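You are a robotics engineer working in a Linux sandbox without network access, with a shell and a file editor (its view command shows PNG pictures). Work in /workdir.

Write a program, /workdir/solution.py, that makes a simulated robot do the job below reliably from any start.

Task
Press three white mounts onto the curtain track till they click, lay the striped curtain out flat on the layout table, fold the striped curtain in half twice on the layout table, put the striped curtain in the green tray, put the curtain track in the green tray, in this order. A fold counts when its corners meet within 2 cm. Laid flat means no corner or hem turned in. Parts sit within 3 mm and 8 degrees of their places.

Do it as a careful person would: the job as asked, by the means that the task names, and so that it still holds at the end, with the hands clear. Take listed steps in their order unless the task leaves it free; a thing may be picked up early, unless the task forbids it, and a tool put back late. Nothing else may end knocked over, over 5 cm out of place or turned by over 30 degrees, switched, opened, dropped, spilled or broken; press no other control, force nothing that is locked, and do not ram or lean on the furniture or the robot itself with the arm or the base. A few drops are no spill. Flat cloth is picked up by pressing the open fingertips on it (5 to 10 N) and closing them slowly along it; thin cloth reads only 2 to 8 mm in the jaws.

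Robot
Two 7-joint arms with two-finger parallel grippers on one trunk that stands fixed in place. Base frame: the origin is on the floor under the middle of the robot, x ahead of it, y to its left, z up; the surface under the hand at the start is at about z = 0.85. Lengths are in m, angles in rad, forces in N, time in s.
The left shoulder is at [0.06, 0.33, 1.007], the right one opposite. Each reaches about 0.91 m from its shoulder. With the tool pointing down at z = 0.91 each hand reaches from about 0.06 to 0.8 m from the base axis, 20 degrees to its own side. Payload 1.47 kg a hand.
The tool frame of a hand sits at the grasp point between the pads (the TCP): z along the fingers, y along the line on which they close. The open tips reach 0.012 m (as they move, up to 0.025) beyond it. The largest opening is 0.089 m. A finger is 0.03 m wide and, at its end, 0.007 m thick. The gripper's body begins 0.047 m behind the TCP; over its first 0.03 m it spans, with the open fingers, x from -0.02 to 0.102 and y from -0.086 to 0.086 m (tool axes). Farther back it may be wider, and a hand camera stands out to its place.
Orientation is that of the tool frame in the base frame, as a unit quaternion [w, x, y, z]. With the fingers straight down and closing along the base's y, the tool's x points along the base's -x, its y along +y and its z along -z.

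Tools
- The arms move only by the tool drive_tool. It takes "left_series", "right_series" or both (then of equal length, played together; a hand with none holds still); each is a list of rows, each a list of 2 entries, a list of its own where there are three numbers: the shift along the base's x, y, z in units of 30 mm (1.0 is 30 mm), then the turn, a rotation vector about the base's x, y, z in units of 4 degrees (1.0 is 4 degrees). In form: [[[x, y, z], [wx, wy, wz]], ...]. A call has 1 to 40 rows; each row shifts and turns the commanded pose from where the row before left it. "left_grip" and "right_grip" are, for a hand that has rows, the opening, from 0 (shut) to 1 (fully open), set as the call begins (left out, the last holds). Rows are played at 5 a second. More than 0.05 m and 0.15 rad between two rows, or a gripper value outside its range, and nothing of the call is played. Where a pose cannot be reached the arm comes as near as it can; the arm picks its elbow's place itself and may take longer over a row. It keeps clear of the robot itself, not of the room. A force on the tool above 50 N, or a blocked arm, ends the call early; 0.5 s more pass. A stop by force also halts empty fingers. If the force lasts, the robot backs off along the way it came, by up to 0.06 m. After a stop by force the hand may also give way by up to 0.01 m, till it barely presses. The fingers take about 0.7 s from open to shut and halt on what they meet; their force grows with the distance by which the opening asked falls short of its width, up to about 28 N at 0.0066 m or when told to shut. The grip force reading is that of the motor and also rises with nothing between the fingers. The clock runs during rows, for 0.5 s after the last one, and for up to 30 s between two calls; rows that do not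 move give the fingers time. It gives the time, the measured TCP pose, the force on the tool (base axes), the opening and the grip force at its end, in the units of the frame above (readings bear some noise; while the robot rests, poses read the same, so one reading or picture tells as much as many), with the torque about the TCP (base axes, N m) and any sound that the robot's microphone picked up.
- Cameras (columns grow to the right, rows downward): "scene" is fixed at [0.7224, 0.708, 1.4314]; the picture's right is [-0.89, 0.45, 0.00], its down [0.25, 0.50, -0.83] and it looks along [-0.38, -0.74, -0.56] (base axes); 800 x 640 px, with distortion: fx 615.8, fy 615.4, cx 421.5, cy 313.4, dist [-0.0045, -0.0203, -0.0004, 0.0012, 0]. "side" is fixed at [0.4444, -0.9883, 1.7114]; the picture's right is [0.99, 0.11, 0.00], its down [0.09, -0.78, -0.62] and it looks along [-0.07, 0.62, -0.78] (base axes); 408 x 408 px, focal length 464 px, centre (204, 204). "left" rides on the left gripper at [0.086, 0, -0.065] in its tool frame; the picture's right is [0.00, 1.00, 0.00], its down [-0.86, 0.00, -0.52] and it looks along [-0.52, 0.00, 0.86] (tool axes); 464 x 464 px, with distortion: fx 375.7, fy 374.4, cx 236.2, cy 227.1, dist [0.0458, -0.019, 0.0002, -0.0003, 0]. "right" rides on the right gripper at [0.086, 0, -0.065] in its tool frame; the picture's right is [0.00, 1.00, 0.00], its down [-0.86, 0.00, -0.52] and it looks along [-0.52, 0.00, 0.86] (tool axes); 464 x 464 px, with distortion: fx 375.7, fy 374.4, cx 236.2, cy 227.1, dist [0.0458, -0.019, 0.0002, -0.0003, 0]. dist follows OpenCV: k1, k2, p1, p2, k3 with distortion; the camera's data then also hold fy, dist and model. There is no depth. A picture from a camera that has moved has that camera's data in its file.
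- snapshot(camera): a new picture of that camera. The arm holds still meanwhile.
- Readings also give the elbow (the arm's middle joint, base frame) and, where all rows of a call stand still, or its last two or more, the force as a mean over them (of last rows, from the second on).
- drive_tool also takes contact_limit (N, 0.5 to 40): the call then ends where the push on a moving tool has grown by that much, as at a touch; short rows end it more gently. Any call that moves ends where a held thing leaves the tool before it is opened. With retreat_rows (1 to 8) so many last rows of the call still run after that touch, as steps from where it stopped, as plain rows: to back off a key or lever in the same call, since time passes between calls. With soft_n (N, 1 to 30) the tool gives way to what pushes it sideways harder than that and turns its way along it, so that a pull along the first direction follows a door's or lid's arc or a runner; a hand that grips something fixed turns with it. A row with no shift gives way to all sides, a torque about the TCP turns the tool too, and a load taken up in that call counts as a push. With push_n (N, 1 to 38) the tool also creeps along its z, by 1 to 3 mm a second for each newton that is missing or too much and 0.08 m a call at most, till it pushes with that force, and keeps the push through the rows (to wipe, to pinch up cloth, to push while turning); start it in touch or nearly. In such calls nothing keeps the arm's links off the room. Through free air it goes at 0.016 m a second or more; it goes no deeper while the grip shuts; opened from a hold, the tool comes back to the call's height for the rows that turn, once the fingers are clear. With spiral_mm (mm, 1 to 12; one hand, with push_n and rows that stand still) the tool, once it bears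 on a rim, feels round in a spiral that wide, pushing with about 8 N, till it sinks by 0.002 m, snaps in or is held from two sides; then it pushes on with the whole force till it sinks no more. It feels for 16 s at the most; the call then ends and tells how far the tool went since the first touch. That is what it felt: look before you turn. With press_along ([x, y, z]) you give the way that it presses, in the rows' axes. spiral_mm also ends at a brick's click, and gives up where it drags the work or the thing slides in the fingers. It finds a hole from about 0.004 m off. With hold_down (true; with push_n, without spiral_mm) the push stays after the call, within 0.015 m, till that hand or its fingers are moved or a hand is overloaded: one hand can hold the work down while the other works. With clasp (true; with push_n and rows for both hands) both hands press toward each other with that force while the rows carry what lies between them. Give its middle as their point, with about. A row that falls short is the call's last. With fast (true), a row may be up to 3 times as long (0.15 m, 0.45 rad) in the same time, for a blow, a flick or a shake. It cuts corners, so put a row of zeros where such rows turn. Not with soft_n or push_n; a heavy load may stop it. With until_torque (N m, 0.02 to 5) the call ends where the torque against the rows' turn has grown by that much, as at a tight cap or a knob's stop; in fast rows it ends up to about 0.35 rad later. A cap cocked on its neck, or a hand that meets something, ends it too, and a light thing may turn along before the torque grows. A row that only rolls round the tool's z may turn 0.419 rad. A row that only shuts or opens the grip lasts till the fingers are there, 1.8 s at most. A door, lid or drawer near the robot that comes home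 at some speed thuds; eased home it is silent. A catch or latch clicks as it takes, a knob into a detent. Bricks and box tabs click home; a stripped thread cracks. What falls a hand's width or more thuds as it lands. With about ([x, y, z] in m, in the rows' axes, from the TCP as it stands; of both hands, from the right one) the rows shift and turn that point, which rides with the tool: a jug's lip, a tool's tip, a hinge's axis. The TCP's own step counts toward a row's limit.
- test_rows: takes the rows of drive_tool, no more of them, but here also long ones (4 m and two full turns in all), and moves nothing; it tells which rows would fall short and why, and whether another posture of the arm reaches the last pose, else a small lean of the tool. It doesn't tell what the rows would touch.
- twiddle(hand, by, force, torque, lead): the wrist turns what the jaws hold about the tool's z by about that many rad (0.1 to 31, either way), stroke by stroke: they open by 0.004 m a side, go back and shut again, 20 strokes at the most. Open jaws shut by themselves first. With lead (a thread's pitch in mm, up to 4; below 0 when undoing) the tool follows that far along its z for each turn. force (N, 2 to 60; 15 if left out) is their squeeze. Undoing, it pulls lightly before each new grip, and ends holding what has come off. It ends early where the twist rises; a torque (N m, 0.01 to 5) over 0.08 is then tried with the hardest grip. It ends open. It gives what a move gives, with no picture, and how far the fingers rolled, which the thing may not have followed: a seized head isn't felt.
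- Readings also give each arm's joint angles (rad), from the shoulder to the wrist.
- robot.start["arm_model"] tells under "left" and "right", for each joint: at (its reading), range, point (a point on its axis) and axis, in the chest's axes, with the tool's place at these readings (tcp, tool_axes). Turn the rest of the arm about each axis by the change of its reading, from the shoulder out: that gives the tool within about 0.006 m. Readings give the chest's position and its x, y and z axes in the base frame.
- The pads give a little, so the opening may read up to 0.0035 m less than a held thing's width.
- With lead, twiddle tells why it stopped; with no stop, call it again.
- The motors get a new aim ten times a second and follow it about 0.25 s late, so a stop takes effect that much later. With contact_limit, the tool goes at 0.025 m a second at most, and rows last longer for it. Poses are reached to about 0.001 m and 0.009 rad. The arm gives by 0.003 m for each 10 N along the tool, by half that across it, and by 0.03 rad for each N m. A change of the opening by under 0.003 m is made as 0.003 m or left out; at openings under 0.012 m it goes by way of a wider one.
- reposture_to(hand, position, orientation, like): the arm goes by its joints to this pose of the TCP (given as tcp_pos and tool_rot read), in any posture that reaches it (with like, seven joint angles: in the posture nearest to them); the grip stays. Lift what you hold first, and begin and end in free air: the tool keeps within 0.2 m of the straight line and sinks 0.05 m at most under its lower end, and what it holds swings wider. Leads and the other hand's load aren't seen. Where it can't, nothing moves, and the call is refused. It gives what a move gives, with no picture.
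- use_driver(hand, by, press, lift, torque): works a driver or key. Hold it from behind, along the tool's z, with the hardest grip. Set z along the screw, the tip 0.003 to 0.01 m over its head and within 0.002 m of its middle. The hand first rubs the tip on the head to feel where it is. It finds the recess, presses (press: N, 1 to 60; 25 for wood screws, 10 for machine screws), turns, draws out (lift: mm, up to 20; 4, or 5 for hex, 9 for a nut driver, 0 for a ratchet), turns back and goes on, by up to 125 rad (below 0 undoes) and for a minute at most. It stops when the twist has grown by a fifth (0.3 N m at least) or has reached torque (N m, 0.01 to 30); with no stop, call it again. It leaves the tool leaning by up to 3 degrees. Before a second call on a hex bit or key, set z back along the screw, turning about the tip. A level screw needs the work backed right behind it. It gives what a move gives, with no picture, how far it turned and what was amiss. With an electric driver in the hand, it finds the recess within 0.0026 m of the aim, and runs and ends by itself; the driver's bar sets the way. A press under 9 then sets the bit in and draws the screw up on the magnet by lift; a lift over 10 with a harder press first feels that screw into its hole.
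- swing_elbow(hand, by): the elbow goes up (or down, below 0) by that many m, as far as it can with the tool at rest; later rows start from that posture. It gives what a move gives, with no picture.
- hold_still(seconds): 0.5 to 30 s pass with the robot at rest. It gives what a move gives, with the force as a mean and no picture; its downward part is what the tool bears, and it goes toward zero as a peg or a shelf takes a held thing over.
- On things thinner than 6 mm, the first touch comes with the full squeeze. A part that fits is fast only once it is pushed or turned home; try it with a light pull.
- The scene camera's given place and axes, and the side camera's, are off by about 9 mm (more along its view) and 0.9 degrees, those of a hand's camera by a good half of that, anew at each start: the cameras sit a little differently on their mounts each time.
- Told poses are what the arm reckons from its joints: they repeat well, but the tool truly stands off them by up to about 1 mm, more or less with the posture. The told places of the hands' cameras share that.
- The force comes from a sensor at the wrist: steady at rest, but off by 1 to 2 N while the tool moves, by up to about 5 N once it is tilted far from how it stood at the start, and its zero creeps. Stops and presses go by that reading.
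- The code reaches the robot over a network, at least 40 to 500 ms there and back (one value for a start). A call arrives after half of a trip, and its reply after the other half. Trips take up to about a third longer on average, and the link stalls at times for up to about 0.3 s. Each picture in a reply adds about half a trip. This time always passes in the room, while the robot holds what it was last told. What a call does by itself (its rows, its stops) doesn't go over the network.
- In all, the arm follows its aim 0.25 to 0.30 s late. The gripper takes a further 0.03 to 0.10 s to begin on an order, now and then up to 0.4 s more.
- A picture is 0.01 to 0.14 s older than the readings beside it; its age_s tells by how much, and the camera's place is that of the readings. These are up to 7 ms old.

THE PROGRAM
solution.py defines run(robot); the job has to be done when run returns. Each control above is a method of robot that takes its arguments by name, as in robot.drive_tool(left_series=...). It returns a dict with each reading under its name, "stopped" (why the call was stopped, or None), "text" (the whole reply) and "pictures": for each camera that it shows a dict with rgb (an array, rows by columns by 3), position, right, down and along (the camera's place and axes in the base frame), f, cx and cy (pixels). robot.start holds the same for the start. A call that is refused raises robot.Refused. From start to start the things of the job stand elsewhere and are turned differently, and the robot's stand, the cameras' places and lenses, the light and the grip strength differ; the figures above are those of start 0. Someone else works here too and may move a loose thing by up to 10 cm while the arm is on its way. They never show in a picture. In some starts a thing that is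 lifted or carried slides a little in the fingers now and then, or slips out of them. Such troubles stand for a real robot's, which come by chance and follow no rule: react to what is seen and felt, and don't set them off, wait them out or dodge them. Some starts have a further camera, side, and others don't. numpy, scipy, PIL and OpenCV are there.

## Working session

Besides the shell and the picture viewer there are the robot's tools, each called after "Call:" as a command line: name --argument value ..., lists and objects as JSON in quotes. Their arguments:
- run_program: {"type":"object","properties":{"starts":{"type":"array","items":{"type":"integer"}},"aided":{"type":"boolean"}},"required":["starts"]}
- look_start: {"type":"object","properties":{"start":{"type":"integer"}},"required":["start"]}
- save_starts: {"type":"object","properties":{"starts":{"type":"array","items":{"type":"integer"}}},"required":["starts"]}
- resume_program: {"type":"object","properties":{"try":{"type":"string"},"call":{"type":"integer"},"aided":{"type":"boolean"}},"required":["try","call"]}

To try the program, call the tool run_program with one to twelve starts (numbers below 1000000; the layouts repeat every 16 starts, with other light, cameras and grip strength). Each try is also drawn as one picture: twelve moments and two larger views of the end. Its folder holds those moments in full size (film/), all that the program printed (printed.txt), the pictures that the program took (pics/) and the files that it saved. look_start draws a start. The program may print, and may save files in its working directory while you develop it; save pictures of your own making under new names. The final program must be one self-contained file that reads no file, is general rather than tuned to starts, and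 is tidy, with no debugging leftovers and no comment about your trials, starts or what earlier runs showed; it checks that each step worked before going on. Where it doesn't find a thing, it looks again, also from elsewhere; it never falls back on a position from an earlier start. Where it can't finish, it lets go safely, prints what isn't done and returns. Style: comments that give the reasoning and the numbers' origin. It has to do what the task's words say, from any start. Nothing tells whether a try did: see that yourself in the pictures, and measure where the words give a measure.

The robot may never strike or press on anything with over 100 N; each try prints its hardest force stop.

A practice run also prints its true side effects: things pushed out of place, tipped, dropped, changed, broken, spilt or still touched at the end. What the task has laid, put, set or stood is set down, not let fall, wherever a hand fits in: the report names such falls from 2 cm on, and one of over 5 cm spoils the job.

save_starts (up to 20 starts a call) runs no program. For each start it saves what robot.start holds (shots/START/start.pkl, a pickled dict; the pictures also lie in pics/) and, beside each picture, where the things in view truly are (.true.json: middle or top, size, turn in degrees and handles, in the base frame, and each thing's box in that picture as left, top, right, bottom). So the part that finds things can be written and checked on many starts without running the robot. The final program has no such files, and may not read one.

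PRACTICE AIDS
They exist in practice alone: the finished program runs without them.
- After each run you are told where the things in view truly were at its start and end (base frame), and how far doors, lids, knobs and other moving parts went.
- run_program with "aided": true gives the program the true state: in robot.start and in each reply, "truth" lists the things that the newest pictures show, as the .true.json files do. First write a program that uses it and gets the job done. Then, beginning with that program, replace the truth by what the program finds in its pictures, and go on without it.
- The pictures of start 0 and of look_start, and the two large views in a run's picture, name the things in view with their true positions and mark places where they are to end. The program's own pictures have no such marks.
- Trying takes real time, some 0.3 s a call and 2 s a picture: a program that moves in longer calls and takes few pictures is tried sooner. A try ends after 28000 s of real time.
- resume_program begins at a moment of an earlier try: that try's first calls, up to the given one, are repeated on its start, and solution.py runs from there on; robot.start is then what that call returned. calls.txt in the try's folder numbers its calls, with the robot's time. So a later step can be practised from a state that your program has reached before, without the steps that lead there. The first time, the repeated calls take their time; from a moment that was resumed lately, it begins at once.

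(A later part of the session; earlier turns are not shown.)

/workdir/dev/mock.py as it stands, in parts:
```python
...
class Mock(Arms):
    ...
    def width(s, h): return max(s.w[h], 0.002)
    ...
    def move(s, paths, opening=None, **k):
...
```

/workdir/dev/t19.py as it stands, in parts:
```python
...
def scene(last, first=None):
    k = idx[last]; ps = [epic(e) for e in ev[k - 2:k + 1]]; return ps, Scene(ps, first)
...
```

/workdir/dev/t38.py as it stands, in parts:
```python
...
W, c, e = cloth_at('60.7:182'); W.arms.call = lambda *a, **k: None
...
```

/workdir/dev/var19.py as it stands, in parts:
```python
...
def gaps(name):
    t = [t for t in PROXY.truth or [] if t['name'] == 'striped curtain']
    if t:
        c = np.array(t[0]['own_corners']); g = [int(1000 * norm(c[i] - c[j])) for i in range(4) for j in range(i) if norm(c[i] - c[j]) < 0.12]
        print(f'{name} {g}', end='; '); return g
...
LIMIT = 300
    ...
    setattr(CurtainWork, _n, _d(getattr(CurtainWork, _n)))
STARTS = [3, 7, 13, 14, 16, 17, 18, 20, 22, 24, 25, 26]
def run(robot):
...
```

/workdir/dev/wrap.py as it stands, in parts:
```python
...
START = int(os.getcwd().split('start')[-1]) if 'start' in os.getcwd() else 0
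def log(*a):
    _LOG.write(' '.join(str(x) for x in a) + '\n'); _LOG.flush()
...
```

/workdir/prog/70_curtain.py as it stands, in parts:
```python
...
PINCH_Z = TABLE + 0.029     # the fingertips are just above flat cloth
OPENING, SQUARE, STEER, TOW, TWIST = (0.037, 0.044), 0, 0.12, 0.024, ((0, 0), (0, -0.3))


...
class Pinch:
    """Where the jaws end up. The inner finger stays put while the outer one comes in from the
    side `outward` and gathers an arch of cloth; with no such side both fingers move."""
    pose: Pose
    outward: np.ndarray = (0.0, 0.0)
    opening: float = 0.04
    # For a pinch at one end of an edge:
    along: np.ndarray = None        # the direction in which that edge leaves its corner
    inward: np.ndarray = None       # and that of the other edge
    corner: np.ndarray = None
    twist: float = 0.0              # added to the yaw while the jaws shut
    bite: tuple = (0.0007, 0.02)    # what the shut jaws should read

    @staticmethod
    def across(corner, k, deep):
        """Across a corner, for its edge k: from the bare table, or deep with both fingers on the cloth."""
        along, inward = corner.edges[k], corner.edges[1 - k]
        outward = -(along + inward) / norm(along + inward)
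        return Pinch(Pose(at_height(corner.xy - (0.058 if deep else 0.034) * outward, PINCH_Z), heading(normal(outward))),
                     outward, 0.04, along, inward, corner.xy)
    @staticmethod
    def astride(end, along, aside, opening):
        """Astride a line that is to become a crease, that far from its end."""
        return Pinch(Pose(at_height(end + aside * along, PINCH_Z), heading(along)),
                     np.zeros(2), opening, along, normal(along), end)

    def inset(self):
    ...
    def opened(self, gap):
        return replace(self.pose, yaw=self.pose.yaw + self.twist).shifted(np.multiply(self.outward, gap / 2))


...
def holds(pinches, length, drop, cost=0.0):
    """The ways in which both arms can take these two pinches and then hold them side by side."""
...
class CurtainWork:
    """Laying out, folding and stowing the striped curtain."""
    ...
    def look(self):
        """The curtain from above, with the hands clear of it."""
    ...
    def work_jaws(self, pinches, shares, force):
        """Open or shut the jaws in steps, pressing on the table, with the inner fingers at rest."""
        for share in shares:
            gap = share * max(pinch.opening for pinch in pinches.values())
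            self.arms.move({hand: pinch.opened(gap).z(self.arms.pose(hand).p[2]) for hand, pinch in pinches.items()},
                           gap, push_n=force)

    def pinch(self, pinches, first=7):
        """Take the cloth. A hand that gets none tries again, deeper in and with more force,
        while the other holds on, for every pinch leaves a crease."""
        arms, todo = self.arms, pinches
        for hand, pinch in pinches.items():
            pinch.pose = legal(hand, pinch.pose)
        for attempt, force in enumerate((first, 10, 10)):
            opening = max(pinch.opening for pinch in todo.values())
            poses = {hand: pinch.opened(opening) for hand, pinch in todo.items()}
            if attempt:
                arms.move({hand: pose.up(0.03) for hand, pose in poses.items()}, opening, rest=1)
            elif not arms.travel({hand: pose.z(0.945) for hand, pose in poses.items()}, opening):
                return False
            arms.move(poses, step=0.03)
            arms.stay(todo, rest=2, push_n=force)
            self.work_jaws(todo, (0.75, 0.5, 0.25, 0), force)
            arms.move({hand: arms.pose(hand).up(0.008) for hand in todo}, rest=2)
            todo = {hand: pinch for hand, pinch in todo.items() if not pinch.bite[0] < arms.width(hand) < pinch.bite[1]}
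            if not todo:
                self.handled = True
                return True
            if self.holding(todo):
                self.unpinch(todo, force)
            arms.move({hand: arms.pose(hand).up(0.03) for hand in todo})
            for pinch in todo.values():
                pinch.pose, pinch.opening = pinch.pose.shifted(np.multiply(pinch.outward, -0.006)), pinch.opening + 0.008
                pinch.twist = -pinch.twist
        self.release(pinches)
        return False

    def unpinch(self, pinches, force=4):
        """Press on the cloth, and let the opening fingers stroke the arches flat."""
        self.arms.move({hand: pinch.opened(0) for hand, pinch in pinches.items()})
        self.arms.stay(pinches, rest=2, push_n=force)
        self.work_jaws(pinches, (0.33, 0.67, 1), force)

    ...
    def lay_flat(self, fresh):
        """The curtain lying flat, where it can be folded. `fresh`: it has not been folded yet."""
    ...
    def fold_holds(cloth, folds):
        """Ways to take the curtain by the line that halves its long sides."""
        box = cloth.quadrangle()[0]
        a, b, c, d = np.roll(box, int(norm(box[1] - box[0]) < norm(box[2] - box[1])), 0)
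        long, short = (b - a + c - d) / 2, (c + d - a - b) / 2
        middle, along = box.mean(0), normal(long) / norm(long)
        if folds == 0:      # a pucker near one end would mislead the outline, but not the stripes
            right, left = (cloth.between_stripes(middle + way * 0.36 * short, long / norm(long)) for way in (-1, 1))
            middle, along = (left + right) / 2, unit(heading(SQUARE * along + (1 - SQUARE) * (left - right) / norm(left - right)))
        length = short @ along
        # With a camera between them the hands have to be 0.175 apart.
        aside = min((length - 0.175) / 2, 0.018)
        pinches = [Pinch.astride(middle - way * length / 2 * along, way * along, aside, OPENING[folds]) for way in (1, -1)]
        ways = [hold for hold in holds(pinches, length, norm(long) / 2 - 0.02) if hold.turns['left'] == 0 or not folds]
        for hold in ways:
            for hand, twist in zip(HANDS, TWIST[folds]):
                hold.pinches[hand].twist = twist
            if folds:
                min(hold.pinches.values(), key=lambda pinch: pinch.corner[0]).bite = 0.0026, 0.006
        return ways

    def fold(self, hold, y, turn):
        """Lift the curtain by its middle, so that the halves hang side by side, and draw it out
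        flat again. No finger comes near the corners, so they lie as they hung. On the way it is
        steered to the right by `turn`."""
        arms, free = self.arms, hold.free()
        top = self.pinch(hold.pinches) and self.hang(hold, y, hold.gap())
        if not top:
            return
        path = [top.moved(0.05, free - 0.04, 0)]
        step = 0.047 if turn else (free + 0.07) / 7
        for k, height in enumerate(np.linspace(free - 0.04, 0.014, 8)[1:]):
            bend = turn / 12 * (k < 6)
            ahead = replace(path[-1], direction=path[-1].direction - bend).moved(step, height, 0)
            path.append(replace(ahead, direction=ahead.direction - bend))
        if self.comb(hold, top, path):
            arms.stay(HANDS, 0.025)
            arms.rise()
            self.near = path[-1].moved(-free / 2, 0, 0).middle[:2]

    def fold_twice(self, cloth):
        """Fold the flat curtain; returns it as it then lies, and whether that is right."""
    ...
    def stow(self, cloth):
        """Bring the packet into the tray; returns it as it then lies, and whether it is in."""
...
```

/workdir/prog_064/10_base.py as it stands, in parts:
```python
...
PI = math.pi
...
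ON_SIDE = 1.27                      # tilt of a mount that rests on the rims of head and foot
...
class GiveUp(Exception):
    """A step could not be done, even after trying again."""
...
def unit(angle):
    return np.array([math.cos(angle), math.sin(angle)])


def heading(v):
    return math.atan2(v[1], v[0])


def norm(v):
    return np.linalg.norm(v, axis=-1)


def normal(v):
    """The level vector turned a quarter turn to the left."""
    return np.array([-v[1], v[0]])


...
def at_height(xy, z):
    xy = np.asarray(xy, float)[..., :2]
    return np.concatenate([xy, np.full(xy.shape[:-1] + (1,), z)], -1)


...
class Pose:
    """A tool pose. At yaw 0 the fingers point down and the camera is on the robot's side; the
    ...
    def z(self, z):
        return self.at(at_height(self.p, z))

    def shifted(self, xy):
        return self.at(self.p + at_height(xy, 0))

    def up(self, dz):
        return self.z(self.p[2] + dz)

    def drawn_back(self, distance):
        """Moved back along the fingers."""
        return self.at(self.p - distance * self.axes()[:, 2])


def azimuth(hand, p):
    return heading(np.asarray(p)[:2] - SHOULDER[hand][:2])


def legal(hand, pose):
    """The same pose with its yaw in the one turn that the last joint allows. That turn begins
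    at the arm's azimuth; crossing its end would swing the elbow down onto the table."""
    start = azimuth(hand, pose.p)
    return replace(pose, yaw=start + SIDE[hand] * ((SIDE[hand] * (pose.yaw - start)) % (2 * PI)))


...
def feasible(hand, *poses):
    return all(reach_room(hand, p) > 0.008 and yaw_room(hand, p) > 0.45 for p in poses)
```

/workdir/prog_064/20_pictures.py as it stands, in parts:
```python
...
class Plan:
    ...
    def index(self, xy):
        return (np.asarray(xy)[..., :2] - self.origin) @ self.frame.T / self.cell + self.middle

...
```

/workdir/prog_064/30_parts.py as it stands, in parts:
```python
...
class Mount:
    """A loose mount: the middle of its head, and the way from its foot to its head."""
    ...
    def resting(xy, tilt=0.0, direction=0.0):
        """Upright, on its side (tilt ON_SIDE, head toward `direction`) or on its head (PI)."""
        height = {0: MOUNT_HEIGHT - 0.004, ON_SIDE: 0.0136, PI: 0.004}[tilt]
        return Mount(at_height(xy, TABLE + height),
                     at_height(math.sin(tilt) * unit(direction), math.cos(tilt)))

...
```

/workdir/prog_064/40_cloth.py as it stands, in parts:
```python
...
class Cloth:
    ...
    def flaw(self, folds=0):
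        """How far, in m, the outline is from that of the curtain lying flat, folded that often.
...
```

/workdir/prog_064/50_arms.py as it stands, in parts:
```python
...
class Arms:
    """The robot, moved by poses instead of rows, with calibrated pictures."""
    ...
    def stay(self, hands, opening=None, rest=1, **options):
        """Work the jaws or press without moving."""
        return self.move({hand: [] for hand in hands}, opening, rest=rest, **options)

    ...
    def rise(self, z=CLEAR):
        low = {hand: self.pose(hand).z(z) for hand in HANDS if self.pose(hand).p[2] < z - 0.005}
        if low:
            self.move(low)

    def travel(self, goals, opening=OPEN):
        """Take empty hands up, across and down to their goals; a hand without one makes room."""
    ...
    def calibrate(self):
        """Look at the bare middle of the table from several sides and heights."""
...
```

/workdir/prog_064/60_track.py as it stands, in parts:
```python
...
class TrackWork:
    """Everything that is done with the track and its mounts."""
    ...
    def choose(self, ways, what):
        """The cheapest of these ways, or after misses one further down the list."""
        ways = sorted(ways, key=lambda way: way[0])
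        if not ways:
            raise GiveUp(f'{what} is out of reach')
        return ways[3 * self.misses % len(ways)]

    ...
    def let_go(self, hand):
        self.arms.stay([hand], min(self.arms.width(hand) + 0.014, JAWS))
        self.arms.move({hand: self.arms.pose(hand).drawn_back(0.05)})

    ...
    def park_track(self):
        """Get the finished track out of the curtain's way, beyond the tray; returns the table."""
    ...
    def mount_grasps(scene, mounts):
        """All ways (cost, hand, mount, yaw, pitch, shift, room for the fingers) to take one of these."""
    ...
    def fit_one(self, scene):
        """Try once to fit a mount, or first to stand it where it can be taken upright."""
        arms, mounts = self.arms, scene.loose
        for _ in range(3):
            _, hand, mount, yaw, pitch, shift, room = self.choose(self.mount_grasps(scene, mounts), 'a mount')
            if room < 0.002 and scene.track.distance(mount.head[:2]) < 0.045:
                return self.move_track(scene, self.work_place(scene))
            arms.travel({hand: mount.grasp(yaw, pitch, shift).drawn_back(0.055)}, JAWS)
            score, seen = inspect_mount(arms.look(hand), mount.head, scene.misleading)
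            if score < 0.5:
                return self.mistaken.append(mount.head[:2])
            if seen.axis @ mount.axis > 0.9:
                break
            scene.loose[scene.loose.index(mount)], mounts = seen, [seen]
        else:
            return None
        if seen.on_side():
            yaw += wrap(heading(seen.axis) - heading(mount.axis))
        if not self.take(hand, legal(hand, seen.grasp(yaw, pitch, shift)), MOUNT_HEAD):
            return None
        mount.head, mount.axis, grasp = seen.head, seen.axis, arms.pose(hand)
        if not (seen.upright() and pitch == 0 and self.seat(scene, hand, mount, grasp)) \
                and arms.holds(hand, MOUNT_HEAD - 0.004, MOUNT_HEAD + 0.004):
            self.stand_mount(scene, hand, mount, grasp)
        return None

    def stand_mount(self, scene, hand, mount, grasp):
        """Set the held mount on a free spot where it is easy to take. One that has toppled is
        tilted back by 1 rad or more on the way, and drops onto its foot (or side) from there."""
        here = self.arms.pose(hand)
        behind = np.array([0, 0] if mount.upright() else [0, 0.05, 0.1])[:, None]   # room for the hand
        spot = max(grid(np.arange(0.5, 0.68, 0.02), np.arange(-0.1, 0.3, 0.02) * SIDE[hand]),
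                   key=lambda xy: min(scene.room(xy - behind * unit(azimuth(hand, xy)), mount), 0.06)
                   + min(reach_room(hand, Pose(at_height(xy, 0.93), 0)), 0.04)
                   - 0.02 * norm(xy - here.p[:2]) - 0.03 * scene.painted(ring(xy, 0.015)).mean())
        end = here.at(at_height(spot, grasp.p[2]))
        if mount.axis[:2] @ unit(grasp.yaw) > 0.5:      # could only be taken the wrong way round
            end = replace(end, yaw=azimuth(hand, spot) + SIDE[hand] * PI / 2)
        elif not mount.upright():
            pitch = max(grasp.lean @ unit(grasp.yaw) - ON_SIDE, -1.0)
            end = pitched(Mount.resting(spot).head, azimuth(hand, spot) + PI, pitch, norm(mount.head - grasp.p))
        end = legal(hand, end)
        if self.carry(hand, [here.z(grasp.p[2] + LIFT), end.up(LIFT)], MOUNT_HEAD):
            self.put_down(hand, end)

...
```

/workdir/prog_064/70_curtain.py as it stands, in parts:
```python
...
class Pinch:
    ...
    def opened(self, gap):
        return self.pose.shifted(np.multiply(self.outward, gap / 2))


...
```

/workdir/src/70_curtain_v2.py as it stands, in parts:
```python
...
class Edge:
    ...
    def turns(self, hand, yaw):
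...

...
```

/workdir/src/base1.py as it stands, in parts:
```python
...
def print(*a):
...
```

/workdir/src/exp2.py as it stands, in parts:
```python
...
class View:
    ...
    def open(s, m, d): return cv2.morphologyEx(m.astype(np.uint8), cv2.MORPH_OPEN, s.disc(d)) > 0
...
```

```bash
cd /workdir; python3 - <<'E'
s = open('prog/70_curtain.py').read()
s = s.replace('''OPENING, SQUARE, STEER, TOW, TWIST = (0.037, 0.044), 0, 0.12, 0.024, ((0, 0), (0, -0.3))
''', '''OPENING, STEER, TOW, TWIST, SIDED, SHIFT = (0.037, 0.038), 0.12, 0.024, -0.3, 1, 0.005
''')
s = s.replace('''    twist: float = 0.0              # added to the yaw while the jaws shut
''', '')
s = s.replace('''        return replace(self.pose, yaw=self.pose.yaw + self.twist).shifted(np.multiply(self.outward, gap / 2))
''', '''        return self.pose.shifted(np.multiply(self.outward, gap / 2))
''')
s = s.replace('''                pinch.pose, pinch.opening = pinch.pose.shifted(np.multiply(pinch.outward, -0.006)), pinch.opening + 0.008
                pinch.twist = -pinch.twist
''', '''                pinch.pose, pinch.opening = pinch.opened(-0.008), pinch.opening + 0.008
''')
s = s.replace('''    def astride(end, along, aside, opening):
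        """Astride a line that is to become a crease, that far from its end."""
        return Pinch(Pose(at_height(end + aside * along, PINCH_Z), heading(along)),
                     np.zeros(2), opening, along, normal(along), end)
''', '''    def astride(end, along, aside, opening, side=0, twist=0.0):
        """Astride a line that is to become a crease, that far from its end. If only one finger is
        to move, `side` is 1 for that on the left of `along` and -1 for the other."""
        outward = side * normal(unit(heading(along) + twist))
        end = end - opening / 2 * outward
        return Pinch(Pose(at_height(end + aside * along, PINCH_Z), heading(along) + twist),
                     outward, opening, along, normal(along), end)
''')
a = s.index("            middle, along = (left + right) / 2, unit(heading(SQUARE")
b = s.index("    def fold(self, hold, y, turn):")
s = s[:a] + '''            middle, along = (left + right) / 2, (left - right) / norm(left - right)
        length = abs(short @ along)
        # With a camera between them the hands have to be 0.175 apart.
        aside = min((length - 0.175) / 2, 0.018)
        if folds == 0:
            pinches = [Pinch.astride(middle - way * length / 2 * along, way * along, aside, OPENING[0]) for way in (1, -1)]
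        else:
            along = along * np.sign(along[0])
            pinches = [Pinch.astride(middle - length / 2 * along - SHIFT * normal(along), along, aside, OPENING[1], -SIDED, TWIST),
                       Pinch.astride(middle + length / 2 * along, -along, aside, OPENING[1], SIDED)]
            pinches[0].bite = 0.0026, 0.006
        return [hold for hold in holds(pinches, length, norm(long) / 2 - 0.02) if hold.turns['left'] == 0 or not folds]

''' + s[b:]
open('prog/70_curtain.py', 'w').write(s)

s = open('prog/60_track.py').read()
s = s.replace('''        arms, mounts = self.arms, scene.loose
        for _ in range(3):
            _, hand, mount, yaw, pitch, shift, room = self.choose(self.mount_grasps(scene, mounts), 'a mount')
''', '''        arms, mounts = self.arms, scene.loose
        for _ in range(3):
            ways = list(self.mount_grasps(scene, mounts))
            if not ways:
                return self.fetch(mounts[0])
            _, hand, mount, yaw, pitch, shift, room = self.choose(ways, 'a mount')
''')
s = s.replace('''    def stand_mount(self, scene, hand, mount, grasp):''', '''    def fetch(self, mount):
        """Slide a mount that has rolled far off nearer, with the fingers slanted outward."""
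        arms, hand = self.arms, 'left' if mount.head[1] > 0 else 'right'
        yaw = azimuth(hand, mount.head) + PI
        grasps = [legal(hand, mount.grasp(yaw, -pitch)) for pitch in np.arange(0.3, 1.05, 0.1)]
        grasp = next((grasp for grasp in grasps if feasible(hand, grasp)), None)
        if grasp is None:
            raise GiveUp('a mount is out of reach')
        arms.travel({hand: grasp.drawn_back(0.07)}, 0.06)
        arms.move({hand: grasp}, contact_limit=6)
        arms.stay([hand], 0, rest=2)
        if arms.holds(hand, 0.012, 0.035):
            arms.move({hand: grasp.shifted(0.12 * unit(yaw))}, contact_limit=6)
        self.let_go(hand)

    def stand_mount(self, scene, hand, mount, grasp):''')
open('prog/60_track.py', 'w').write(s)

s = open('dev/var19.py').read()
a = s.index('STARTS = ')
s = '# one-sided F2, nudge trials, tow' + s[s.index('\n'):a] + '''
def cs():
    return np.array([t for t in PROXY.truth if t['name'] == 'striped curtain'][0]['own_corners'])[:, :2]
def report(name, before):
    d = ((cs() - before) * 1000).round().astype(int).tolist(); log('NUDGE', name, d); print('\\n  ', name, str(d).replace(' ', ''), end=' '); gaps('')
def stroke(arms, force, pin, back=0.06):
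    c = cs(); at = c[1] + (0.03, -back - 0.025)
    pose = Pose(at_height(at, PINCH_Z + 0.002), 0)
    goals = {'right': pose.z(0.93)}
    if pin: goals['left'] = Pose(at_height(c[1] + (0.18, -0.05), 0.93), PI)
    arms.travel(goals, 0)
    if pin:
        arms.move({'left': legal('left', goals['left'].z(PINCH_Z + 0.004))}); arms.stay(['left'], rest=2, push_n=6, hold_down=True)
    pose = legal('right', pose)
    arms.move({'right': pose.up(0.004)}); arms.stay(['right'], rest=2, push_n=force)
    arms.move({'right': arms.pose('right').shifted((0, 0.02))}, step=0.005, push_n=force)
    arms.rise(0.92); report(f'stroke {force} {pin}', c)
def shift(W, opening, press):
    arms = W.arms; c = cs(); at = c[1] + (0.025, -0.04)
    p = Pinch(legal('right', Pose(at_height(at, PINCH_Z), 0)), opening=opening)
    arms.travel({'right': p.pose.z(0.93)}, opening); arms.move({'right': p.pose.up(0.006)}); arms.stay(['right'], rest=2, push_n=4)
    W.work_jaws({'right': p}, (0.5, 0), 4); arms.move({'right': arms.pose('right').up(0.006)}, rest=2); w = arms.width('right'); report(f'pinched {opening} w{w}', c)
    arms.move({'right': arms.pose('right').shifted((0, 0.012))}, rest=1); report('moved', c)
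    if press:
        p.pose = p.pose.shifted((0, 0.012)).up(0.004); W.unpinch({'right': p}, 2)
    else: arms.stay(['right'], opening + 0.01)
    arms.rise(0.92); report(f'released {press}', c)
STARTS = [3, 7, 13, 14, 16, 17, 18, 20, 22, 24, 25, 26]
def run(robot):
    global OPENING, SIDED, SHIFT, TOW, LIMIT, K, TWIST
    K = STARTS.index(START)
    arms = Arms(robot); arms.calibrate(); work = TrackWork(arms)
    try:
        curtain = CurtainWork(arms, work.park_track()); print('parked at %d;' % PROXY.clock, end=' '); LIMIT = min(PROXY.clock + 280, 500)
        d = dict(curtain.table.__dict__); d['plan'] = dict(d['plan'].__dict__)
        import pickle; pickle.dump((arms.errors, d), open('state.pkl', 'wb'))
        w, TWIST, SHIFT = ((0.038, 0, 0.005), (0.038, -0.3, 0.005), (0.058, -0.2, 0.005), (0.038, -0.3, 0))[K % 4]; OPENING = 0.037, w
        print(w, TWIST, SHIFT, end=' '); log('VAR', w, TWIST, SHIFT)
        cloth = curtain.lay_flat(True); print(' flaw %.3f' % cloth.flaw(), end='; ')
        cloth, ok = curtain.fold_twice(cloth); print('t%d' % PROXY.clock, end='; ')
        if ok:
            if K % 3 == 0: stroke(arms, 1.5, False); stroke(arms, 3, True, 0.03)
            if K % 3 == 1: shift(curtain, 0.026, K % 2); stroke(arms, 1.5, True)
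            if K % 3 == 2: stroke(arms, 3, False, 0.02); shift(curtain, 0.032, K % 2)
            cloth, ok = curtain.stow(curtain.look()); gaps('tray'); print(ok, 't%d' % PROXY.clock)
    except GiveUp as t: print('Not done', t)
    except Late: return print('late')
'''
open('dev/var20.py', 'w').write(s)
E
dev/build.sh dev/var20.py; cd dev; python3 t38.py | tail -50 | head -14; cat > t42.py <<'E'
from mock import *
arms = Mock(); arms.holds = lambda *a: True; arms.call = lambda *a, **k: None
TrackWork(arms).fetch(Mount.resting(np.array([0.807, -0.045]), ON_SIDE, -1.4))
E
python3 t42.py
```

```text
 l [293, 147, 1000] yaw 4.71 room 0.90 0.323 r [293, -147, 1000] yaw -4.71 room 0.90 0.323 
 l [330, 147, 982] yaw 4.71 room 0.97 0.315 r [330, -147, 982] yaw -4.71 room 0.97 0.315 
 l [366, 147, 963] yaw 4.71 room 1.03 0.303 r [366, -147, 963] yaw -4.71 room 1.03 0.303 
 l [402, 147, 945] yaw 4.71 room 1.08 0.286 r [402, -147, 945] yaw -4.71 room 1.08 0.286 
 l [438, 147, 926] yaw 4.71 room 1.12 0.267 r [438, -147, 926] yaw -4.71 room 1.12 0.267 
 l [475, 147, 908] yaw 4.71 room 1.15 0.244 r [475, -147, 908] yaw -4.71 room 1.15 0.244 
 l [511, 147, 889] yaw 4.71 room 1.18 0.218 r [511, -147, 889] yaw -4.71 room 1.18 0.218 
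 l [511, 147, 965] yaw 4.71 room 1.18 0.190 r [511, -147, 965] yaw -4.71 room 1.18 0.190 
[(0.30829430388784546, {'left': 0, 'right': -1}, [[0.015, -0.0], [0.015, 0.0]])]
 l [511, 117, 965] yaw 4.40 room 1.44 0.179 r [476, -118, 965] yaw -4.46 room 1.35 0.208 0.038
 l [512, 59, 965] yaw 3.77 room 1.97 0.154 r [407, -62, 965] yaw -3.95 room 1.67 0.233 0.038
 l [512, 0, 965] yaw 3.14 room 2.51 0.124 r [337, -5, 965] yaw -3.44 room 1.98 0.242 0.038
 l [512, 0, 945] yaw 3.14 room 2.51 0.131 r [337, -5, 945] yaw -3.44 room 1.98 0.252 
 l [512, 0, 879] yaw 3.14 room 2.51 0.151 r [337, -5, 879] yaw -3.44 room 1.98 0.278 
 l [330, 450, 1100] yaw 3.14 room 2.72 0.244 r [419, -371, 1073] yaw -3.07 room 2.95 0.242 lean 0.06
 l [330, 450, 1100] yaw 3.14 room 2.72 0.244 r [597, -214, 1019] yaw -2.92 room 3.14 0.171 lean 0.06
 l [330, 450, 1100] yaw 3.14 room 2.72 0.244 r [775, -57, 965] yaw -2.78 room 3.14 0.030 lean 0.06
 r [775, -57, 946] yaw -2.78 room 3.14 0.035 lean 
 r [800, -48, 881] yaw -2.78 room 3.14 0.019 lean 
 r [688, -90, 881] yaw -2.78 room 3.14 0.138 lean 
 r [670, -97, 927] yaw -2.78 room 3.14 0.148 lean 
```

Call:
run_program --starts '[3,7,13,14,16,17,18,20,22,24,25,26]' --aided true

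```text
start 3: the program ran to its end; ended at 301 s after 200 calls; force stops 0; side effects: none; picture: runs/066_start3/film.png
truly, at the start (base frame, m): curtain track middle [0.748, -0.176, 0.86], turned -77.0 degrees; track mount middle [0.738, 0.171, 0.861], turned -24.0 degrees; track mount middle [0.525, -0.139, 0.861], turned 91.0 degrees; track mount middle [0.64, -0.133, 0.861], turned 108.0 degrees; striped curtain middle [0.504, 0.218, 0.866], its own corners [[0.503, 0.311, 0.851], [0.395, 0.213, 0.851], [0.615, 0.116, 0.851], [0.593, 0.3, 0.851]], 25% lying open; layout table top [0.54, -0.15, 0.85], turned -90.0 degrees; green tray top [0.485, -0.53, 0.854], turned -90.0 degrees
truly, at the end (base frame, m): curtain track middle [0.481, -0.06, 0.86], turned -15.0 degrees; track mount middle [0.592, -0.09, 0.873], turned -127.0 degrees; track mount middle [0.371, -0.029, 0.873], turned 153.0 degrees; track mount middle [0.481, -0.06, 0.873], turned -161.0 degrees; striped curtain middle [0.504, 0.218, 0.866], its own corners [[0.503, 0.311, 0.851], [0.395, 0.213, 0.851], [0.615, 0.116, 0.851], [0.593, 0.3, 0.851]], 25% lying open; layout table top [0.54, -0.15, 0.85], turned -90.0 degrees; green tray top [0.485, -0.53, 0.854], turned -90.0 degrees; van curtain middle [0.48, 0.599, 0.851], its own corners [[0.317, 0.809, 0.851], [0.317, 0.405, 0.851], [0.635, 0.397, 0.851], [0.634, 0.799, 0.851]], 100% lying open
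late

start 7: the program ran to its end; ended at 425 s after 276 calls; force stops 0; side effects: none; picture: runs/066_start7/film.png
truly, at the start (base frame, m): curtain track middle [0.58, 0.003, 0.86], turned -150.0 degrees; track mount middle [0.679, 0.287, 0.861], turned -23.0 degrees; track mount middle [0.641, 0.124, 0.861], turned 121.0 degrees; track mount middle [0.691, 0.358, 0.861], turned 53.0 degrees; striped curtain middle [0.47, 0.305, 0.865], its own corners [[0.448, 0.416, 0.851], [0.362, 0.309, 0.858], [0.579, 0.245, 0.851], [0.556, 0.399, 0.851]], 29% lying open; layout table top [0.54, -0.1, 0.85], turned -90.0 degrees; green tray top [0.485, -0.48, 0.854], turned -90.0 degrees; van curtain middle [0.48, 0.649, 0.851], its own corners [[0.317, 0.859, 0.851], [0.317, 0.455, 0.851], [0.635, 0.447, 0.851], [0.634, 0.849, 0.851]], 100% lying open
truly, at the end (base frame, m): curtain track middle [0.74, -0.41, 0.86], turned -90.0 degrees; track mount middle [0.74, -0.41, 0.873], turned -93.0 degrees; track mount middle [0.74, -0.525, 0.873], turned 144.0 degrees; track mount middle [0.74, -0.295, 0.873], turned 53.0 degrees; striped curtain middle [0.485, -0.486, 0.858], its own corners [[0.388, -0.401, 0.856], [0.383, -0.422, 0.86], [0.381, -0.415, 0.855], [0.401, -0.398, 0.855]], 27% lying open; layout table top [0.54, -0.1, 0.85], turned -90.0 degrees; green tray top [0.485, -0.48, 0.854], turned -90.0 degrees; van curtain middle [0.48, 0.649, 0.851], its own corners [[0.317, 0.859, 0.851], [0.317, 0.455, 0.851], [0.635, 0.447, 0.851], [0.634, 0.849, 0.851]], 100% lying open; kit tray middle [0.485, -0.48, 0.867], turned -90.0 degrees
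parked at 199; 0.038 -0.3 0.005 dlu flaw 0.010; F1 [14, 13]; uF2 [10, 17, 10, 13, 20, 29]; t354; 
   pinched 0.026 w0.0 [[0,1],[0,0],[0,0],[0,0]]  [11, 18, 10, 13, 20, 29]; 
   moved [[0,1],[0,0],[0,0],[0,0]]  [11, 18, 10, 13, 20, 29]; u
   released 1 [[0,1],[0,1],[1,1],[0,1]]  [10, 17, 9, 13, 20, 28]; 
   stroke 1.5 True [[2,1],[1,-2],[2,1],[2,0]]  [13, 17, 7, 13, 22, 27]; tray [21, 15, 8, 13, 30, 26]; True t424

start 13: the program ran to its end; ended at 502 s after 285 calls; force stops 0; side effects: kit curtain is still touched; picture: runs/066_start13/film.png
truly, at the start (base frame, m): curtain track middle [0.63, -0.111, 0.86], turned 27.0 degrees; track mount middle [0.654, 0.393, 0.861], turned -122.0 degrees; track mount middle [0.686, 0.185, 0.861], turned 41.0 degrees; track mount middle [0.76, 0.304, 0.861], turned -19.0 degrees; striped curtain middle [0.378, 0.294, 0.868], its own corners [[0.379, 0.395, 0.851], [0.265, 0.29, 0.851], [0.478, 0.177, 0.851], [0.447, 0.368, 0.851]], 25% lying open; layout table top [0.49, -0.1, 0.85], turned -90.0 degrees; green tray top [0.435, -0.48, 0.854], turned -90.0 degrees; van curtain middle [0.43, 0.649, 0.851], its own corners [[0.267, 0.859, 0.851], [0.267, 0.455, 0.851], [0.585, 0.447, 0.851], [0.584, 0.849, 0.851]], 100% lying open
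truly, at the end (base frame, m): curtain track middle [0.7, -0.409, 0.86], turned 90.0 degrees; track mount middle [0.7, -0.524, 0.873], turned -122.0 degrees; track mount middle [0.7, -0.409, 0.873], turned 56.0 degrees; track mount middle [0.7, -0.294, 0.873], turned -18.0 degrees; striped curtain middle [0.404, 0.114, 0.859], its own corners [[0.439, 0.272, 0.85], [0.509, 0.111, 0.85], [0.397, -0.078, 0.851], [0.335, 0.209, 0.851]], 31% lying open; layout table top [0.49, -0.1, 0.85], turned -90.0 degrees; green tray top [0.435, -0.48, 0.854], turned -90.0 degrees; van curtain middle [0.43, 0.649, 0.851], its own corners [[0.267, 0.859, 0.851], [0.267, 0.455, 0.851], [0.585, 0.447, 0.851], [0.584, 0.849, 0.851]], 100% lying open; fabric swatch middle [0.9, 0.202, 0.852], its own corners [[0.8, 0.251, 0.851], [0.801, 0.251, 0.854], [1.0, 0.246, 0.853], [0.999, 0.248, 0.851]], 52% lying open; fabric swatch middle [0.9, -0.038, 0.852], its own corners [[0.8, 0.011, 0.851], [0.801, 0.011, 0.854], [1.0, 0.006, 0.853], [0.999, 0.008, 0.851]], 52% lying open
parked at 229; 0.058 -0.2 0.005 dlususulsusllate

start 14: the program ran to its end; ended at 498 s after 288 calls; force stops 0; side effects: none; picture: runs/066_start14/film.png
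truly, at the start (base frame, m): curtain track middle [0.514, 0.087, 0.86], turned 142.0 degrees; track mount middle [0.774, 0.117, 0.861], turned -28.0 degrees; track mount middle [0.689, 0.384, 0.861], turned 57.0 degrees; track mount middle [0.637, -0.196, 0.861], turned -41.0 degrees; striped curtain middle [0.47, 0.355, 0.865], its own corners [[0.448, 0.466, 0.851], [0.362, 0.359, 0.858], [0.579, 0.295, 0.851], [0.556, 0.449, 0.851]], 29% lying open; layout table top [0.54, -0.05, 0.85], turned -90.0 degrees; green tray top [0.485, -0.43, 0.854], turned -90.0 degrees
truly, at the end (base frame, m): curtain track middle [0.74, -0.411, 0.86], turned 90.0 degrees; track mount middle [0.74, -0.296, 0.873], turned -11.0 degrees; track mount middle [0.74, -0.411, 0.873], turned 57.0 degrees; track mount middle [0.741, -0.526, 0.873], turned -11.0 degrees; striped curtain middle [0.483, -0.437, 0.857], its own corners [[0.391, -0.342, 0.856], [0.39, -0.366, 0.861], [0.375, -0.365, 0.855], [0.385, -0.366, 0.856]], 27% lying open; layout table top [0.54, -0.05, 0.85], turned -90.0 degrees; green tray top [0.485, -0.43, 0.854], turned -90.0 degrees; van curtain middle [0.48, 0.699, 0.851], its own corners [[0.317, 0.909, 0.851], [0.317, 0.505, 0.851], [0.635, 0.497, 0.851], [0.634, 0.899, 0.851]], 100% lying open; kit tray middle [0.485, -0.43, 0.867], turned -90.0 degrees
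parked at 256; 0.038 -0.3 0 dlu flaw 0.010; F1 [14, 9]; uF2 [9, 30, 28, 25, 20, 11]; t420; 
   stroke 1.5 False [[0,0],[0,0],[0,0],[0,0]]  [9, 30, 28, 25, 20, 11]; 
   stroke 3 True [[0,0],[0,0],[0,0],[0,0]]  [9, 30, 28, 25, 20, 11]; tray [24, 28, 16, 24, 7, 10]; True t497

start 16: the program ran to its end; ended at 301 s after 228 calls; force stops 0; side effects: curtain track was let fall 3 cm into its place; picture: runs/066_start16/film.png
truly, at the start (base frame, m): curtain track middle [0.461, -0.178, 0.86], turned -17.0 degrees; track mount middle [0.642, 0.292, 0.861], turned -148.0 degrees; track mount middle [0.693, -0.101, 0.861], turned -2.0 degrees; track mount middle [0.687, 0.17, 0.861], turned -55.0 degrees; striped curtain middle [0.343, 0.159, 0.866], its own corners [[0.33, 0.263, 0.851], [0.237, 0.146, 0.857], [0.45, 0.076, 0.851], [0.456, 0.247, 0.851]], 25% lying open; layout table top [0.44, -0.2, 0.85], turned -90.0 degrees; green tray top [0.385, -0.58, 0.854], turned -90.0 degrees; van curtain middle [0.38, 0.549, 0.851], its own corners [[0.217, 0.759, 0.851], [0.217, 0.355, 0.851], [0.535, 0.347, 0.851], [0.534, 0.749, 0.851]], 100% lying open; kit tray middle [0.385, -0.58, 0.867], turned -90.0 degrees; van curtain middle [0.76, 0.549, 0.851], its own corners [[0.597, 0.759, 0.851], [0.598, 0.355, 0.852], [0.915, 0.346, 0.851], [0.914, 0.75, 0.851]], 100% lying open
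truly, at the end (base frame, m): curtain track middle [0.516, -0.072, 0.859], turned 23.0 degrees; track mount middle [0.501, -0.18, 0.861], turned 100.0 degrees; track mount middle [0.693, -0.101, 0.861], turned -2.0 degrees; track mount middle [0.687, 0.17, 0.861], turned -55.0 degrees; striped curtain middle [0.343, 0.159, 0.866], its own corners [[0.33, 0.263, 0.851], [0.237, 0.146, 0.857], [0.45, 0.076, 0.851], [0.456, 0.247, 0.851]], 25% lying open; layout table top [0.44, -0.2, 0.85], turned -90.0 degrees; green tray top [0.385, -0.58, 0.854], turned -90.0 degrees
late

start 17: the program ran to its end; ended at 421 s after 253 calls; force stops 0; side effects: none; picture: runs/066_start17/film.png
truly, at the start (base frame, m): curtain track middle [0.598, 0.0, 0.86], turned -118.0 degrees; track mount middle [0.696, 0.197, 0.861], turned -83.0 degrees; track mount middle [0.638, 0.317, 0.861], turned 95.0 degrees; track mount middle [0.628, 0.263, 0.861], turned -121.0 degrees; striped curtain middle [0.42, 0.329, 0.865], its own corners [[0.405, 0.436, 0.851], [0.309, 0.327, 0.851], [0.538, 0.25, 0.851], [0.475, 0.412, 0.854]], 27% lying open; layout table top [0.49, -0.05, 0.85], turned -90.0 degrees; green tray top [0.435, -0.43, 0.854], turned -90.0 degrees; kit tray middle [0.435, -0.43, 0.867], turned -90.0 degrees
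truly, at the end (base frame, m): curtain track middle [0.7, -0.41, 0.86], turned -90.0 degrees; track mount middle [0.7, -0.295, 0.873], turned -68.0 degrees; track mount middle [0.7, -0.525, 0.873], turned 95.0 degrees; track mount middle [0.7, -0.41, 0.873], turned -122.0 degrees; striped curtain middle [0.441, -0.45, 0.859], its own corners [[0.359, -0.354, 0.861], [0.359, -0.365, 0.856], [0.339, -0.368, 0.855], [0.352, -0.372, 0.856]], 26% lying open; layout table top [0.49, -0.05, 0.85], turned -90.0 degrees; green tray top [0.435, -0.43, 0.854], turned -90.0 degrees; van curtain middle [0.43, 0.699, 0.851], its own corners [[0.267, 0.909, 0.851], [0.267, 0.505, 0.851], [0.585, 0.497, 0.851], [0.584, 0.899, 0.851]], 100% lying open; kit tray middle [0.435, -0.43, 0.867], turned -90.0 degrees
parked at 184; 0.038 -0.3 0.005 dlu flaw 0.009; F1 [13, 12]; uF2 [14, 41, 28, 32, 19, 14]; t351; 
   stroke 3 False [[1,3],[0,4],[-1,3],[0,4]]  [13, 43, 30, 32, 19, 15]; 
   pinched 0.032 w0.0 [[0,0],[0,0],[0,0],[0,0]]  [13, 43, 30, 32, 19, 15]; 
   moved [[0,0],[0,0],[0,0],[0,0]]  [13, 43, 30, 32, 19, 15]; u
   released 1 [[0,0],[0,-1],[0,0],[0,-1]]  [15, 43, 29, 33, 19, 15]; tray [12, 25, 20, 19, 9, 13]; True t420

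start 18: the program ran to its end; ended at 376 s after 231 calls; force stops 0; side effects: none; picture: runs/066_start18/film.png
truly, at the start (base frame, m): curtain track middle [0.623, -0.159, 0.86], turned 87.0 degrees; track mount middle [0.613, 0.039, 0.861], turned 8.0 degrees; track mount middle [0.697, -0.12, 0.861], turned -12.0 degrees; track mount middle [0.51, 0.138, 0.861], turned -68.0 degrees; striped curtain middle [0.315, 0.329, 0.869], its own corners [[0.294, 0.44, 0.851], [0.204, 0.316, 0.852], [0.415, 0.228, 0.851], [0.408, 0.413, 0.851]], 24% lying open; layout table top [0.44, -0.05, 0.85], turned -90.0 degrees; green tray top [0.385, -0.43, 0.854], turned -90.0 degrees; kit tray middle [0.385, -0.43, 0.867], turned -90.0 degrees
truly, at the end (base frame, m): curtain track middle [0.65, -0.412, 0.86], turned 90.0 degrees; track mount middle [0.65, -0.412, 0.873], turned 38.0 degrees; track mount middle [0.65, -0.297, 0.873], turned -29.0 degrees; track mount middle [0.65, -0.527, 0.873], turned -37.0 degrees; striped curtain middle [0.382, -0.456, 0.857], its own corners [[0.286, -0.375, 0.858], [0.281, -0.387, 0.857], [0.281, -0.383, 0.855], [0.282, -0.378, 0.855]], 26% lying open; layout table top [0.44, -0.05, 0.85], turned -90.0 degrees; green tray top [0.385, -0.43, 0.854], turned -90.0 degrees; van curtain middle [0.38, 0.699, 0.851], its own corners [[0.217, 0.909, 0.851], [0.217, 0.505, 0.851], [0.535, 0.497, 0.851], [0.534, 0.899, 0.851]], 100% lying open; kit tray middle [0.385, -0.43, 0.867], turned -90.0 degrees
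parked at 183; 0.058 -0.2 0.005 dlu flaw 0.010; F1 [12, 8]; F2 [16, 21, 4, 13, 3, 8]; t316; 
   stroke 1.5 False [[0,0],[0,0],[0,0],[0,0]]  [16, 21, 4, 13, 3, 8]; 
   stroke 3 True [[1,0],[1,1],[0,0],[0,1]]  [15, 21, 5, 12, 3, 8]; tray [13, 9, 4, 5, 9, 5]; True t376

start 20: the program ran to its end; ended at 381 s after 254 calls; force stops 0; side effects: none; picture: runs/066_start20/film.png
truly, at the start (base frame, m): curtain track middle [0.606, -0.048, 0.86], turned 77.0 degrees; track mount middle [0.706, 0.279, 0.861], turned 180.0 degrees; track mount middle [0.688, 0.232, 0.861], turned -23.0 degrees; track mount middle [0.594, 0.386, 0.861], turned -6.0 degrees; striped curtain middle [0.42, 0.305, 0.865], its own corners [[0.398, 0.416, 0.851], [0.312, 0.309, 0.858], [0.529, 0.245, 0.851], [0.506, 0.399, 0.851]], 29% lying open; layout table top [0.49, -0.1, 0.85], turned -90.0 degrees; green tray top [0.435, -0.48, 0.854], turned -90.0 degrees
truly, at the end (base frame, m): curtain track middle [0.699, -0.41, 0.86], turned 90.0 degrees; track mount middle [0.699, -0.295, 0.873], turned -180.0 degrees; track mount middle [0.699, -0.41, 0.873], turned -52.0 degrees; track mount middle [0.699, -0.525, 0.873], turned -6.0 degrees; striped curtain middle [0.449, -0.505, 0.859], its own corners [[0.387, -0.393, 0.856], [0.38, -0.407, 0.859], [0.331, -0.447, 0.859], [0.361, -0.417, 0.855]], 28% lying open; layout table top [0.49, -0.1, 0.85], turned -90.0 degrees; green tray top [0.435, -0.48, 0.854], turned -90.0 degrees; van curtain middle [0.43, 0.649, 0.851], its own corners [[0.267, 0.859, 0.851], [0.267, 0.455, 0.851], [0.585, 0.447, 0.851], [0.584, 0.849, 0.851]], 100% lying open; kit tray middle [0.435, -0.48, 0.867], turned -90.0 degrees
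parked at 159; 0.038 -0.3 0 dlu flaw 0.010; F1 [13, 8]; uF2 [13, 72, 59, 34, 21, 38]; t315; 
   pinched 0.026 w0.0 [[0,0],[0,0],[0,0],[0,0]]  [13, 72, 59, 34, 21, 38]; 
   moved [[0,0],[0,0],[0,0],[0,0]]  [13, 72, 59, 34, 21, 38]; u
   released 1 [[0,0],[-2,-3],[0,0],[0,0]]  [17, 72, 55, 34, 18, 38]; 
   stroke 1.5 True [[0,0],[0,0],[0,0],[0,0]]  [17, 72, 55, 34, 18, 38]; tray [15, 77, 63, 35, 21, 42]; True t381

start 22: the program ran to its end; ended at 465 s after 317 calls; force stops 0; side effects: none; picture: runs/066_start22/film.png
truly, at the start (base frame, m): curtain track middle [0.559, 0.172, 0.86], turned -176.0 degrees; track mount middle [0.532, 0.379, 0.861], turned -33.0 degrees; track mount middle [0.684, -0.001, 0.861], turned -33.0 degrees; track mount middle [0.606, -0.179, 0.861], turned 148.0 degrees; striped curtain middle [0.37, 0.355, 0.865], its own corners [[0.348, 0.466, 0.851], [0.262, 0.359, 0.858], [0.479, 0.295, 0.851], [0.456, 0.449, 0.851]], 29% lying open; layout table top [0.44, -0.05, 0.85], turned -90.0 degrees; green tray top [0.385, -0.43, 0.854], turned -90.0 degrees
truly, at the end (base frame, m): curtain track middle [0.651, -0.409, 0.86], turned -90.0 degrees; track mount middle [0.652, -0.524, 0.873], turned -108.0 degrees; track mount middle [0.65, -0.294, 0.873], turned 127.0 degrees; track mount middle [0.651, -0.409, 0.873], turned -47.0 degrees; striped curtain middle [0.398, -0.432, 0.858], its own corners [[0.347, -0.313, 0.855], [0.336, -0.342, 0.859], [0.296, -0.347, 0.859], [0.303, -0.344, 0.861]], 28% lying open; layout table top [0.44, -0.05, 0.85], turned -90.0 degrees; green tray top [0.385, -0.43, 0.854], turned -90.0 degrees; van curtain middle [0.38, 0.699, 0.851], its own corners [[0.217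, 0.909, 0.851], [0.217, 0.505, 0.851], [0.535, 0.497, 0.851], [0.534, 0.899, 0.851]], 100% lying open; kit tray middle [0.385, -0.43, 0.867], turned -90.0 degrees
parked at 249; 0.038 0 0.005 dlu flaw 0.011; F1 [15, 12]; uuF2 [18, 66, 47, 55, 37, 10]; t409; 
   stroke 3 False [[1,1],[2,5],[0,1],[0,1]]  [14, 66, 52, 56, 41, 10]; 
   pinched 0.032 w0.0 [[0,0],[0,0],[0,0],[0,0]]  [14, 66, 52, 56, 41, 10]; 
   moved [[0,0],[0,0],[0,0],[0,0]]  [14, 66, 52, 56, 41, 10]; 
   released 0 [[0,0],[0,0],[0,0],[0,0]]  [14, 66, 52, 56, 41, 10]; tray [31, 61, 40, 54, 33, 7]; True t465

start 24: the program ran to its end; ended at 418 s after 254 calls; force stops 0; side effects: none; picture: runs/066_start24/film.png
truly, at the start (base frame, m): curtain track middle [0.549, 0.208, 0.86], turned -5.0 degrees; track mount middle [0.752, 0.315, 0.861], turned 127.0 degrees; track mount middle [0.633, 0.29, 0.861], turned -108.0 degrees; track mount middle [0.592, 0.111, 0.861], turned -16.0 degrees; striped curtain middle [0.42, 0.405, 0.865], its own corners [[0.398, 0.516, 0.851], [0.312, 0.409, 0.858], [0.529, 0.345, 0.851], [0.506, 0.499, 0.851]], 29% lying open; layout table top [0.49, 0.0, 0.85], turned -90.0 degrees; green tray top [0.435, -0.38, 0.854], turned -90.0 degrees
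truly, at the end (base frame, m): curtain track middle [0.7, -0.409, 0.86], turned -90.0 degrees; track mount middle [0.7, -0.295, 0.873], turned 127.0 degrees; track mount middle [0.701, -0.524, 0.873], turned -106.0 degrees; track mount middle [0.7, -0.409, 0.873], turned -2.0 degrees; striped curtain middle [0.426, -0.399, 0.859], its own corners [[0.324, -0.327, 0.857], [0.328, -0.336, 0.868], [0.309, -0.342, 0.856], [0.319, -0.349, 0.856]], 25% lying open; layout table top [0.49, 0.0, 0.85], turned -90.0 degrees; green tray top [0.435, -0.38, 0.854], turned -90.0 degrees; van curtain middle [0.43, 0.749, 0.851], its own corners [[0.267, 0.959, 0.851], [0.267, 0.555, 0.851], [0.585, 0.547, 0.851], [0.584, 0.949, 0.851]], 100% lying open
parked at 192; 0.038 -0.3 0.005 dlu flaw 0.009; F1 [20, 10]; uF2 [17, 47, 40, 37, 27, 15]; t357; 
   stroke 1.5 False [[0,0],[0,0],[0,0],[0,0]]  [17, 47, 40, 37, 27, 15]; 
   stroke 3 True [[0,0],[0,0],[0,0],[1,0]]  [17, 47, 40, 36, 27, 16]; tray [14, 21, 23, 22, 19, 12]; True t417

start 25: the program ran to its end; ended at 419 s after 241 calls; force stops 0; side effects: none; picture: runs/066_start25/film.png
truly, at the start (base frame, m): curtain track middle [0.569, 0.241, 0.86], turned 2.0 degrees; track mount middle [0.608, 0.463, 0.861], turned 69.0 degrees; track mount middle [0.654, 0.336, 0.861], turned -9.0 degrees; track mount middle [0.622, -0.045, 0.861], turned -124.0 degrees; striped curtain middle [0.33, 0.374, 0.871], its own corners [[0.318, 0.487, 0.851], [0.221, 0.371, 0.851], [0.447, 0.327, 0.851], [0.392, 0.444, 0.851]], 23% lying open; layout table top [0.44, 0.0, 0.85], turned -90.0 degrees; green tray top [0.385, -0.38, 0.854], turned -90.0 degrees
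truly, at the end (base frame, m): curtain track middle [0.64, -0.411, 0.86], turned -90.0 degrees; track mount middle [0.64, -0.526, 0.873], turned 53.0 degrees; track mount middle [0.64, -0.411, 0.873], turned -11.0 degrees; track mount middle [0.64, -0.296, 0.873], turned -155.0 degrees; striped curtain middle [0.382, -0.383, 0.857], its own corners [[0.293, -0.285, 0.856], [0.278, -0.322, 0.857], [0.286, -0.312, 0.855], [0.291, -0.296, 0.855]], 27% lying open; layout table top [0.44, 0.0, 0.85], turned -90.0 degrees; green tray top [0.385, -0.38, 0.854], turned -90.0 degrees; van curtain middle [0.38, 0.749, 0.851], its own corners [[0.217, 0.959, 0.851], [0.217, 0.555, 0.851], [0.535, 0.547, 0.851], [0.534, 0.949, 0.851]], 100% lying open
parked at 206; 0.058 -0.2 0.005 dlu flaw 0.009; F1 [11, 7]; F2 [23, 25, 22, 14, 13, 13]; t350; 
   pinched 0.026 w0.0 [[0,0],[1,0],[0,0],[0,0]]  [22, 25, 21, 14, 12, 13]; 
   moved [[0,0],[1,1],[0,0],[0,0]]  [21, 25, 21, 14, 12, 13]; 
   released 0 [[0,0],[1,1],[0,0],[0,0]]  [21, 25, 21, 14, 12, 13]; 
   stroke 1.5 True [[0,0],[0,1],[0,0],[0,0]]  [21, 25, 21, 14, 11, 13]; tray [39, 27, 12, 11, 29, 16]; True t418

start 26: the program ran to its end; ended at 503 s after 271 calls; force stops 0; side effects: none; picture: runs/066_start26/film.png
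truly, at the start (base frame, m): curtain track middle [0.658, -0.145, 0.86], turned -166.0 degrees; track mount middle [0.698, 0.057, 0.861], turned -150.0 degrees; track mount middle [0.616, 0.248, 0.861], turned 143.0 degrees; track mount middle [0.574, -0.012, 0.861], turned -86.0 degrees; striped curtain middle [0.457, 0.256, 0.868], its own corners [[0.441, 0.374, 0.851], [0.349, 0.249, 0.851], [0.572, 0.192, 0.851], [0.522, 0.348, 0.851]], 26% lying open; layout table top [0.54, -0.1, 0.85], turned -90.0 degrees; green tray top [0.485, -0.48, 0.854], turned -90.0 degrees
truly, at the end (base frame, m): curtain track middle [0.741, -0.411, 0.86], turned -90.0 degrees; track mount middle [0.74, -0.296, 0.873], turned -120.0 degrees; track mount middle [0.741, -0.526, 0.873], turned 159.0 degrees; track mount middle [0.741, -0.411, 0.873], turned 65.0 degrees; striped curtain middle [0.482, -0.487, 0.858], its own corners [[0.396, -0.388, 0.857], [0.386, -0.414, 0.858], [0.378, -0.415, 0.855], [0.383, -0.414, 0.856]], 26% lying open; layout table top [0.54, -0.1, 0.85], turned -90.0 degrees; green tray top [0.485, -0.48, 0.854], turned -90.0 degrees; van curtain middle [0.48, 0.649, 0.851], its own corners [[0.317, 0.859, 0.851], [0.317, 0.455, 0.851], [0.635, 0.447, 0.851], [0.634, 0.849, 0.851]], 100% lying open; kit tray middle [0.485, -0.48, 0.867], turned -90.0 degrees
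parked at 237; 0.038 -0.3 0 dlu flaw 0.008; F1 [14, 10]; uF2 [15, 42, 27, 33, 18, 10]; t422; 
   stroke 3 False [[1,5],[2,7],[0,6],[0,6]]  [13, 41, 29, 32, 19, 10]; 
   pinched 0.032 w0.0 [[0,0],[0,0],[0,0],[0,0]]  [13, 41, 29, 32, 19, 10]; 
   moved [[0,0],[0,0],[0,0],[0,0]]  [13, 41, 29, 32, 19, 10]; u
   released 1 [[0,0],[-1,0],[0,0],[0,0]]  [13, 41, 28, 32, 19, 10]; late
```

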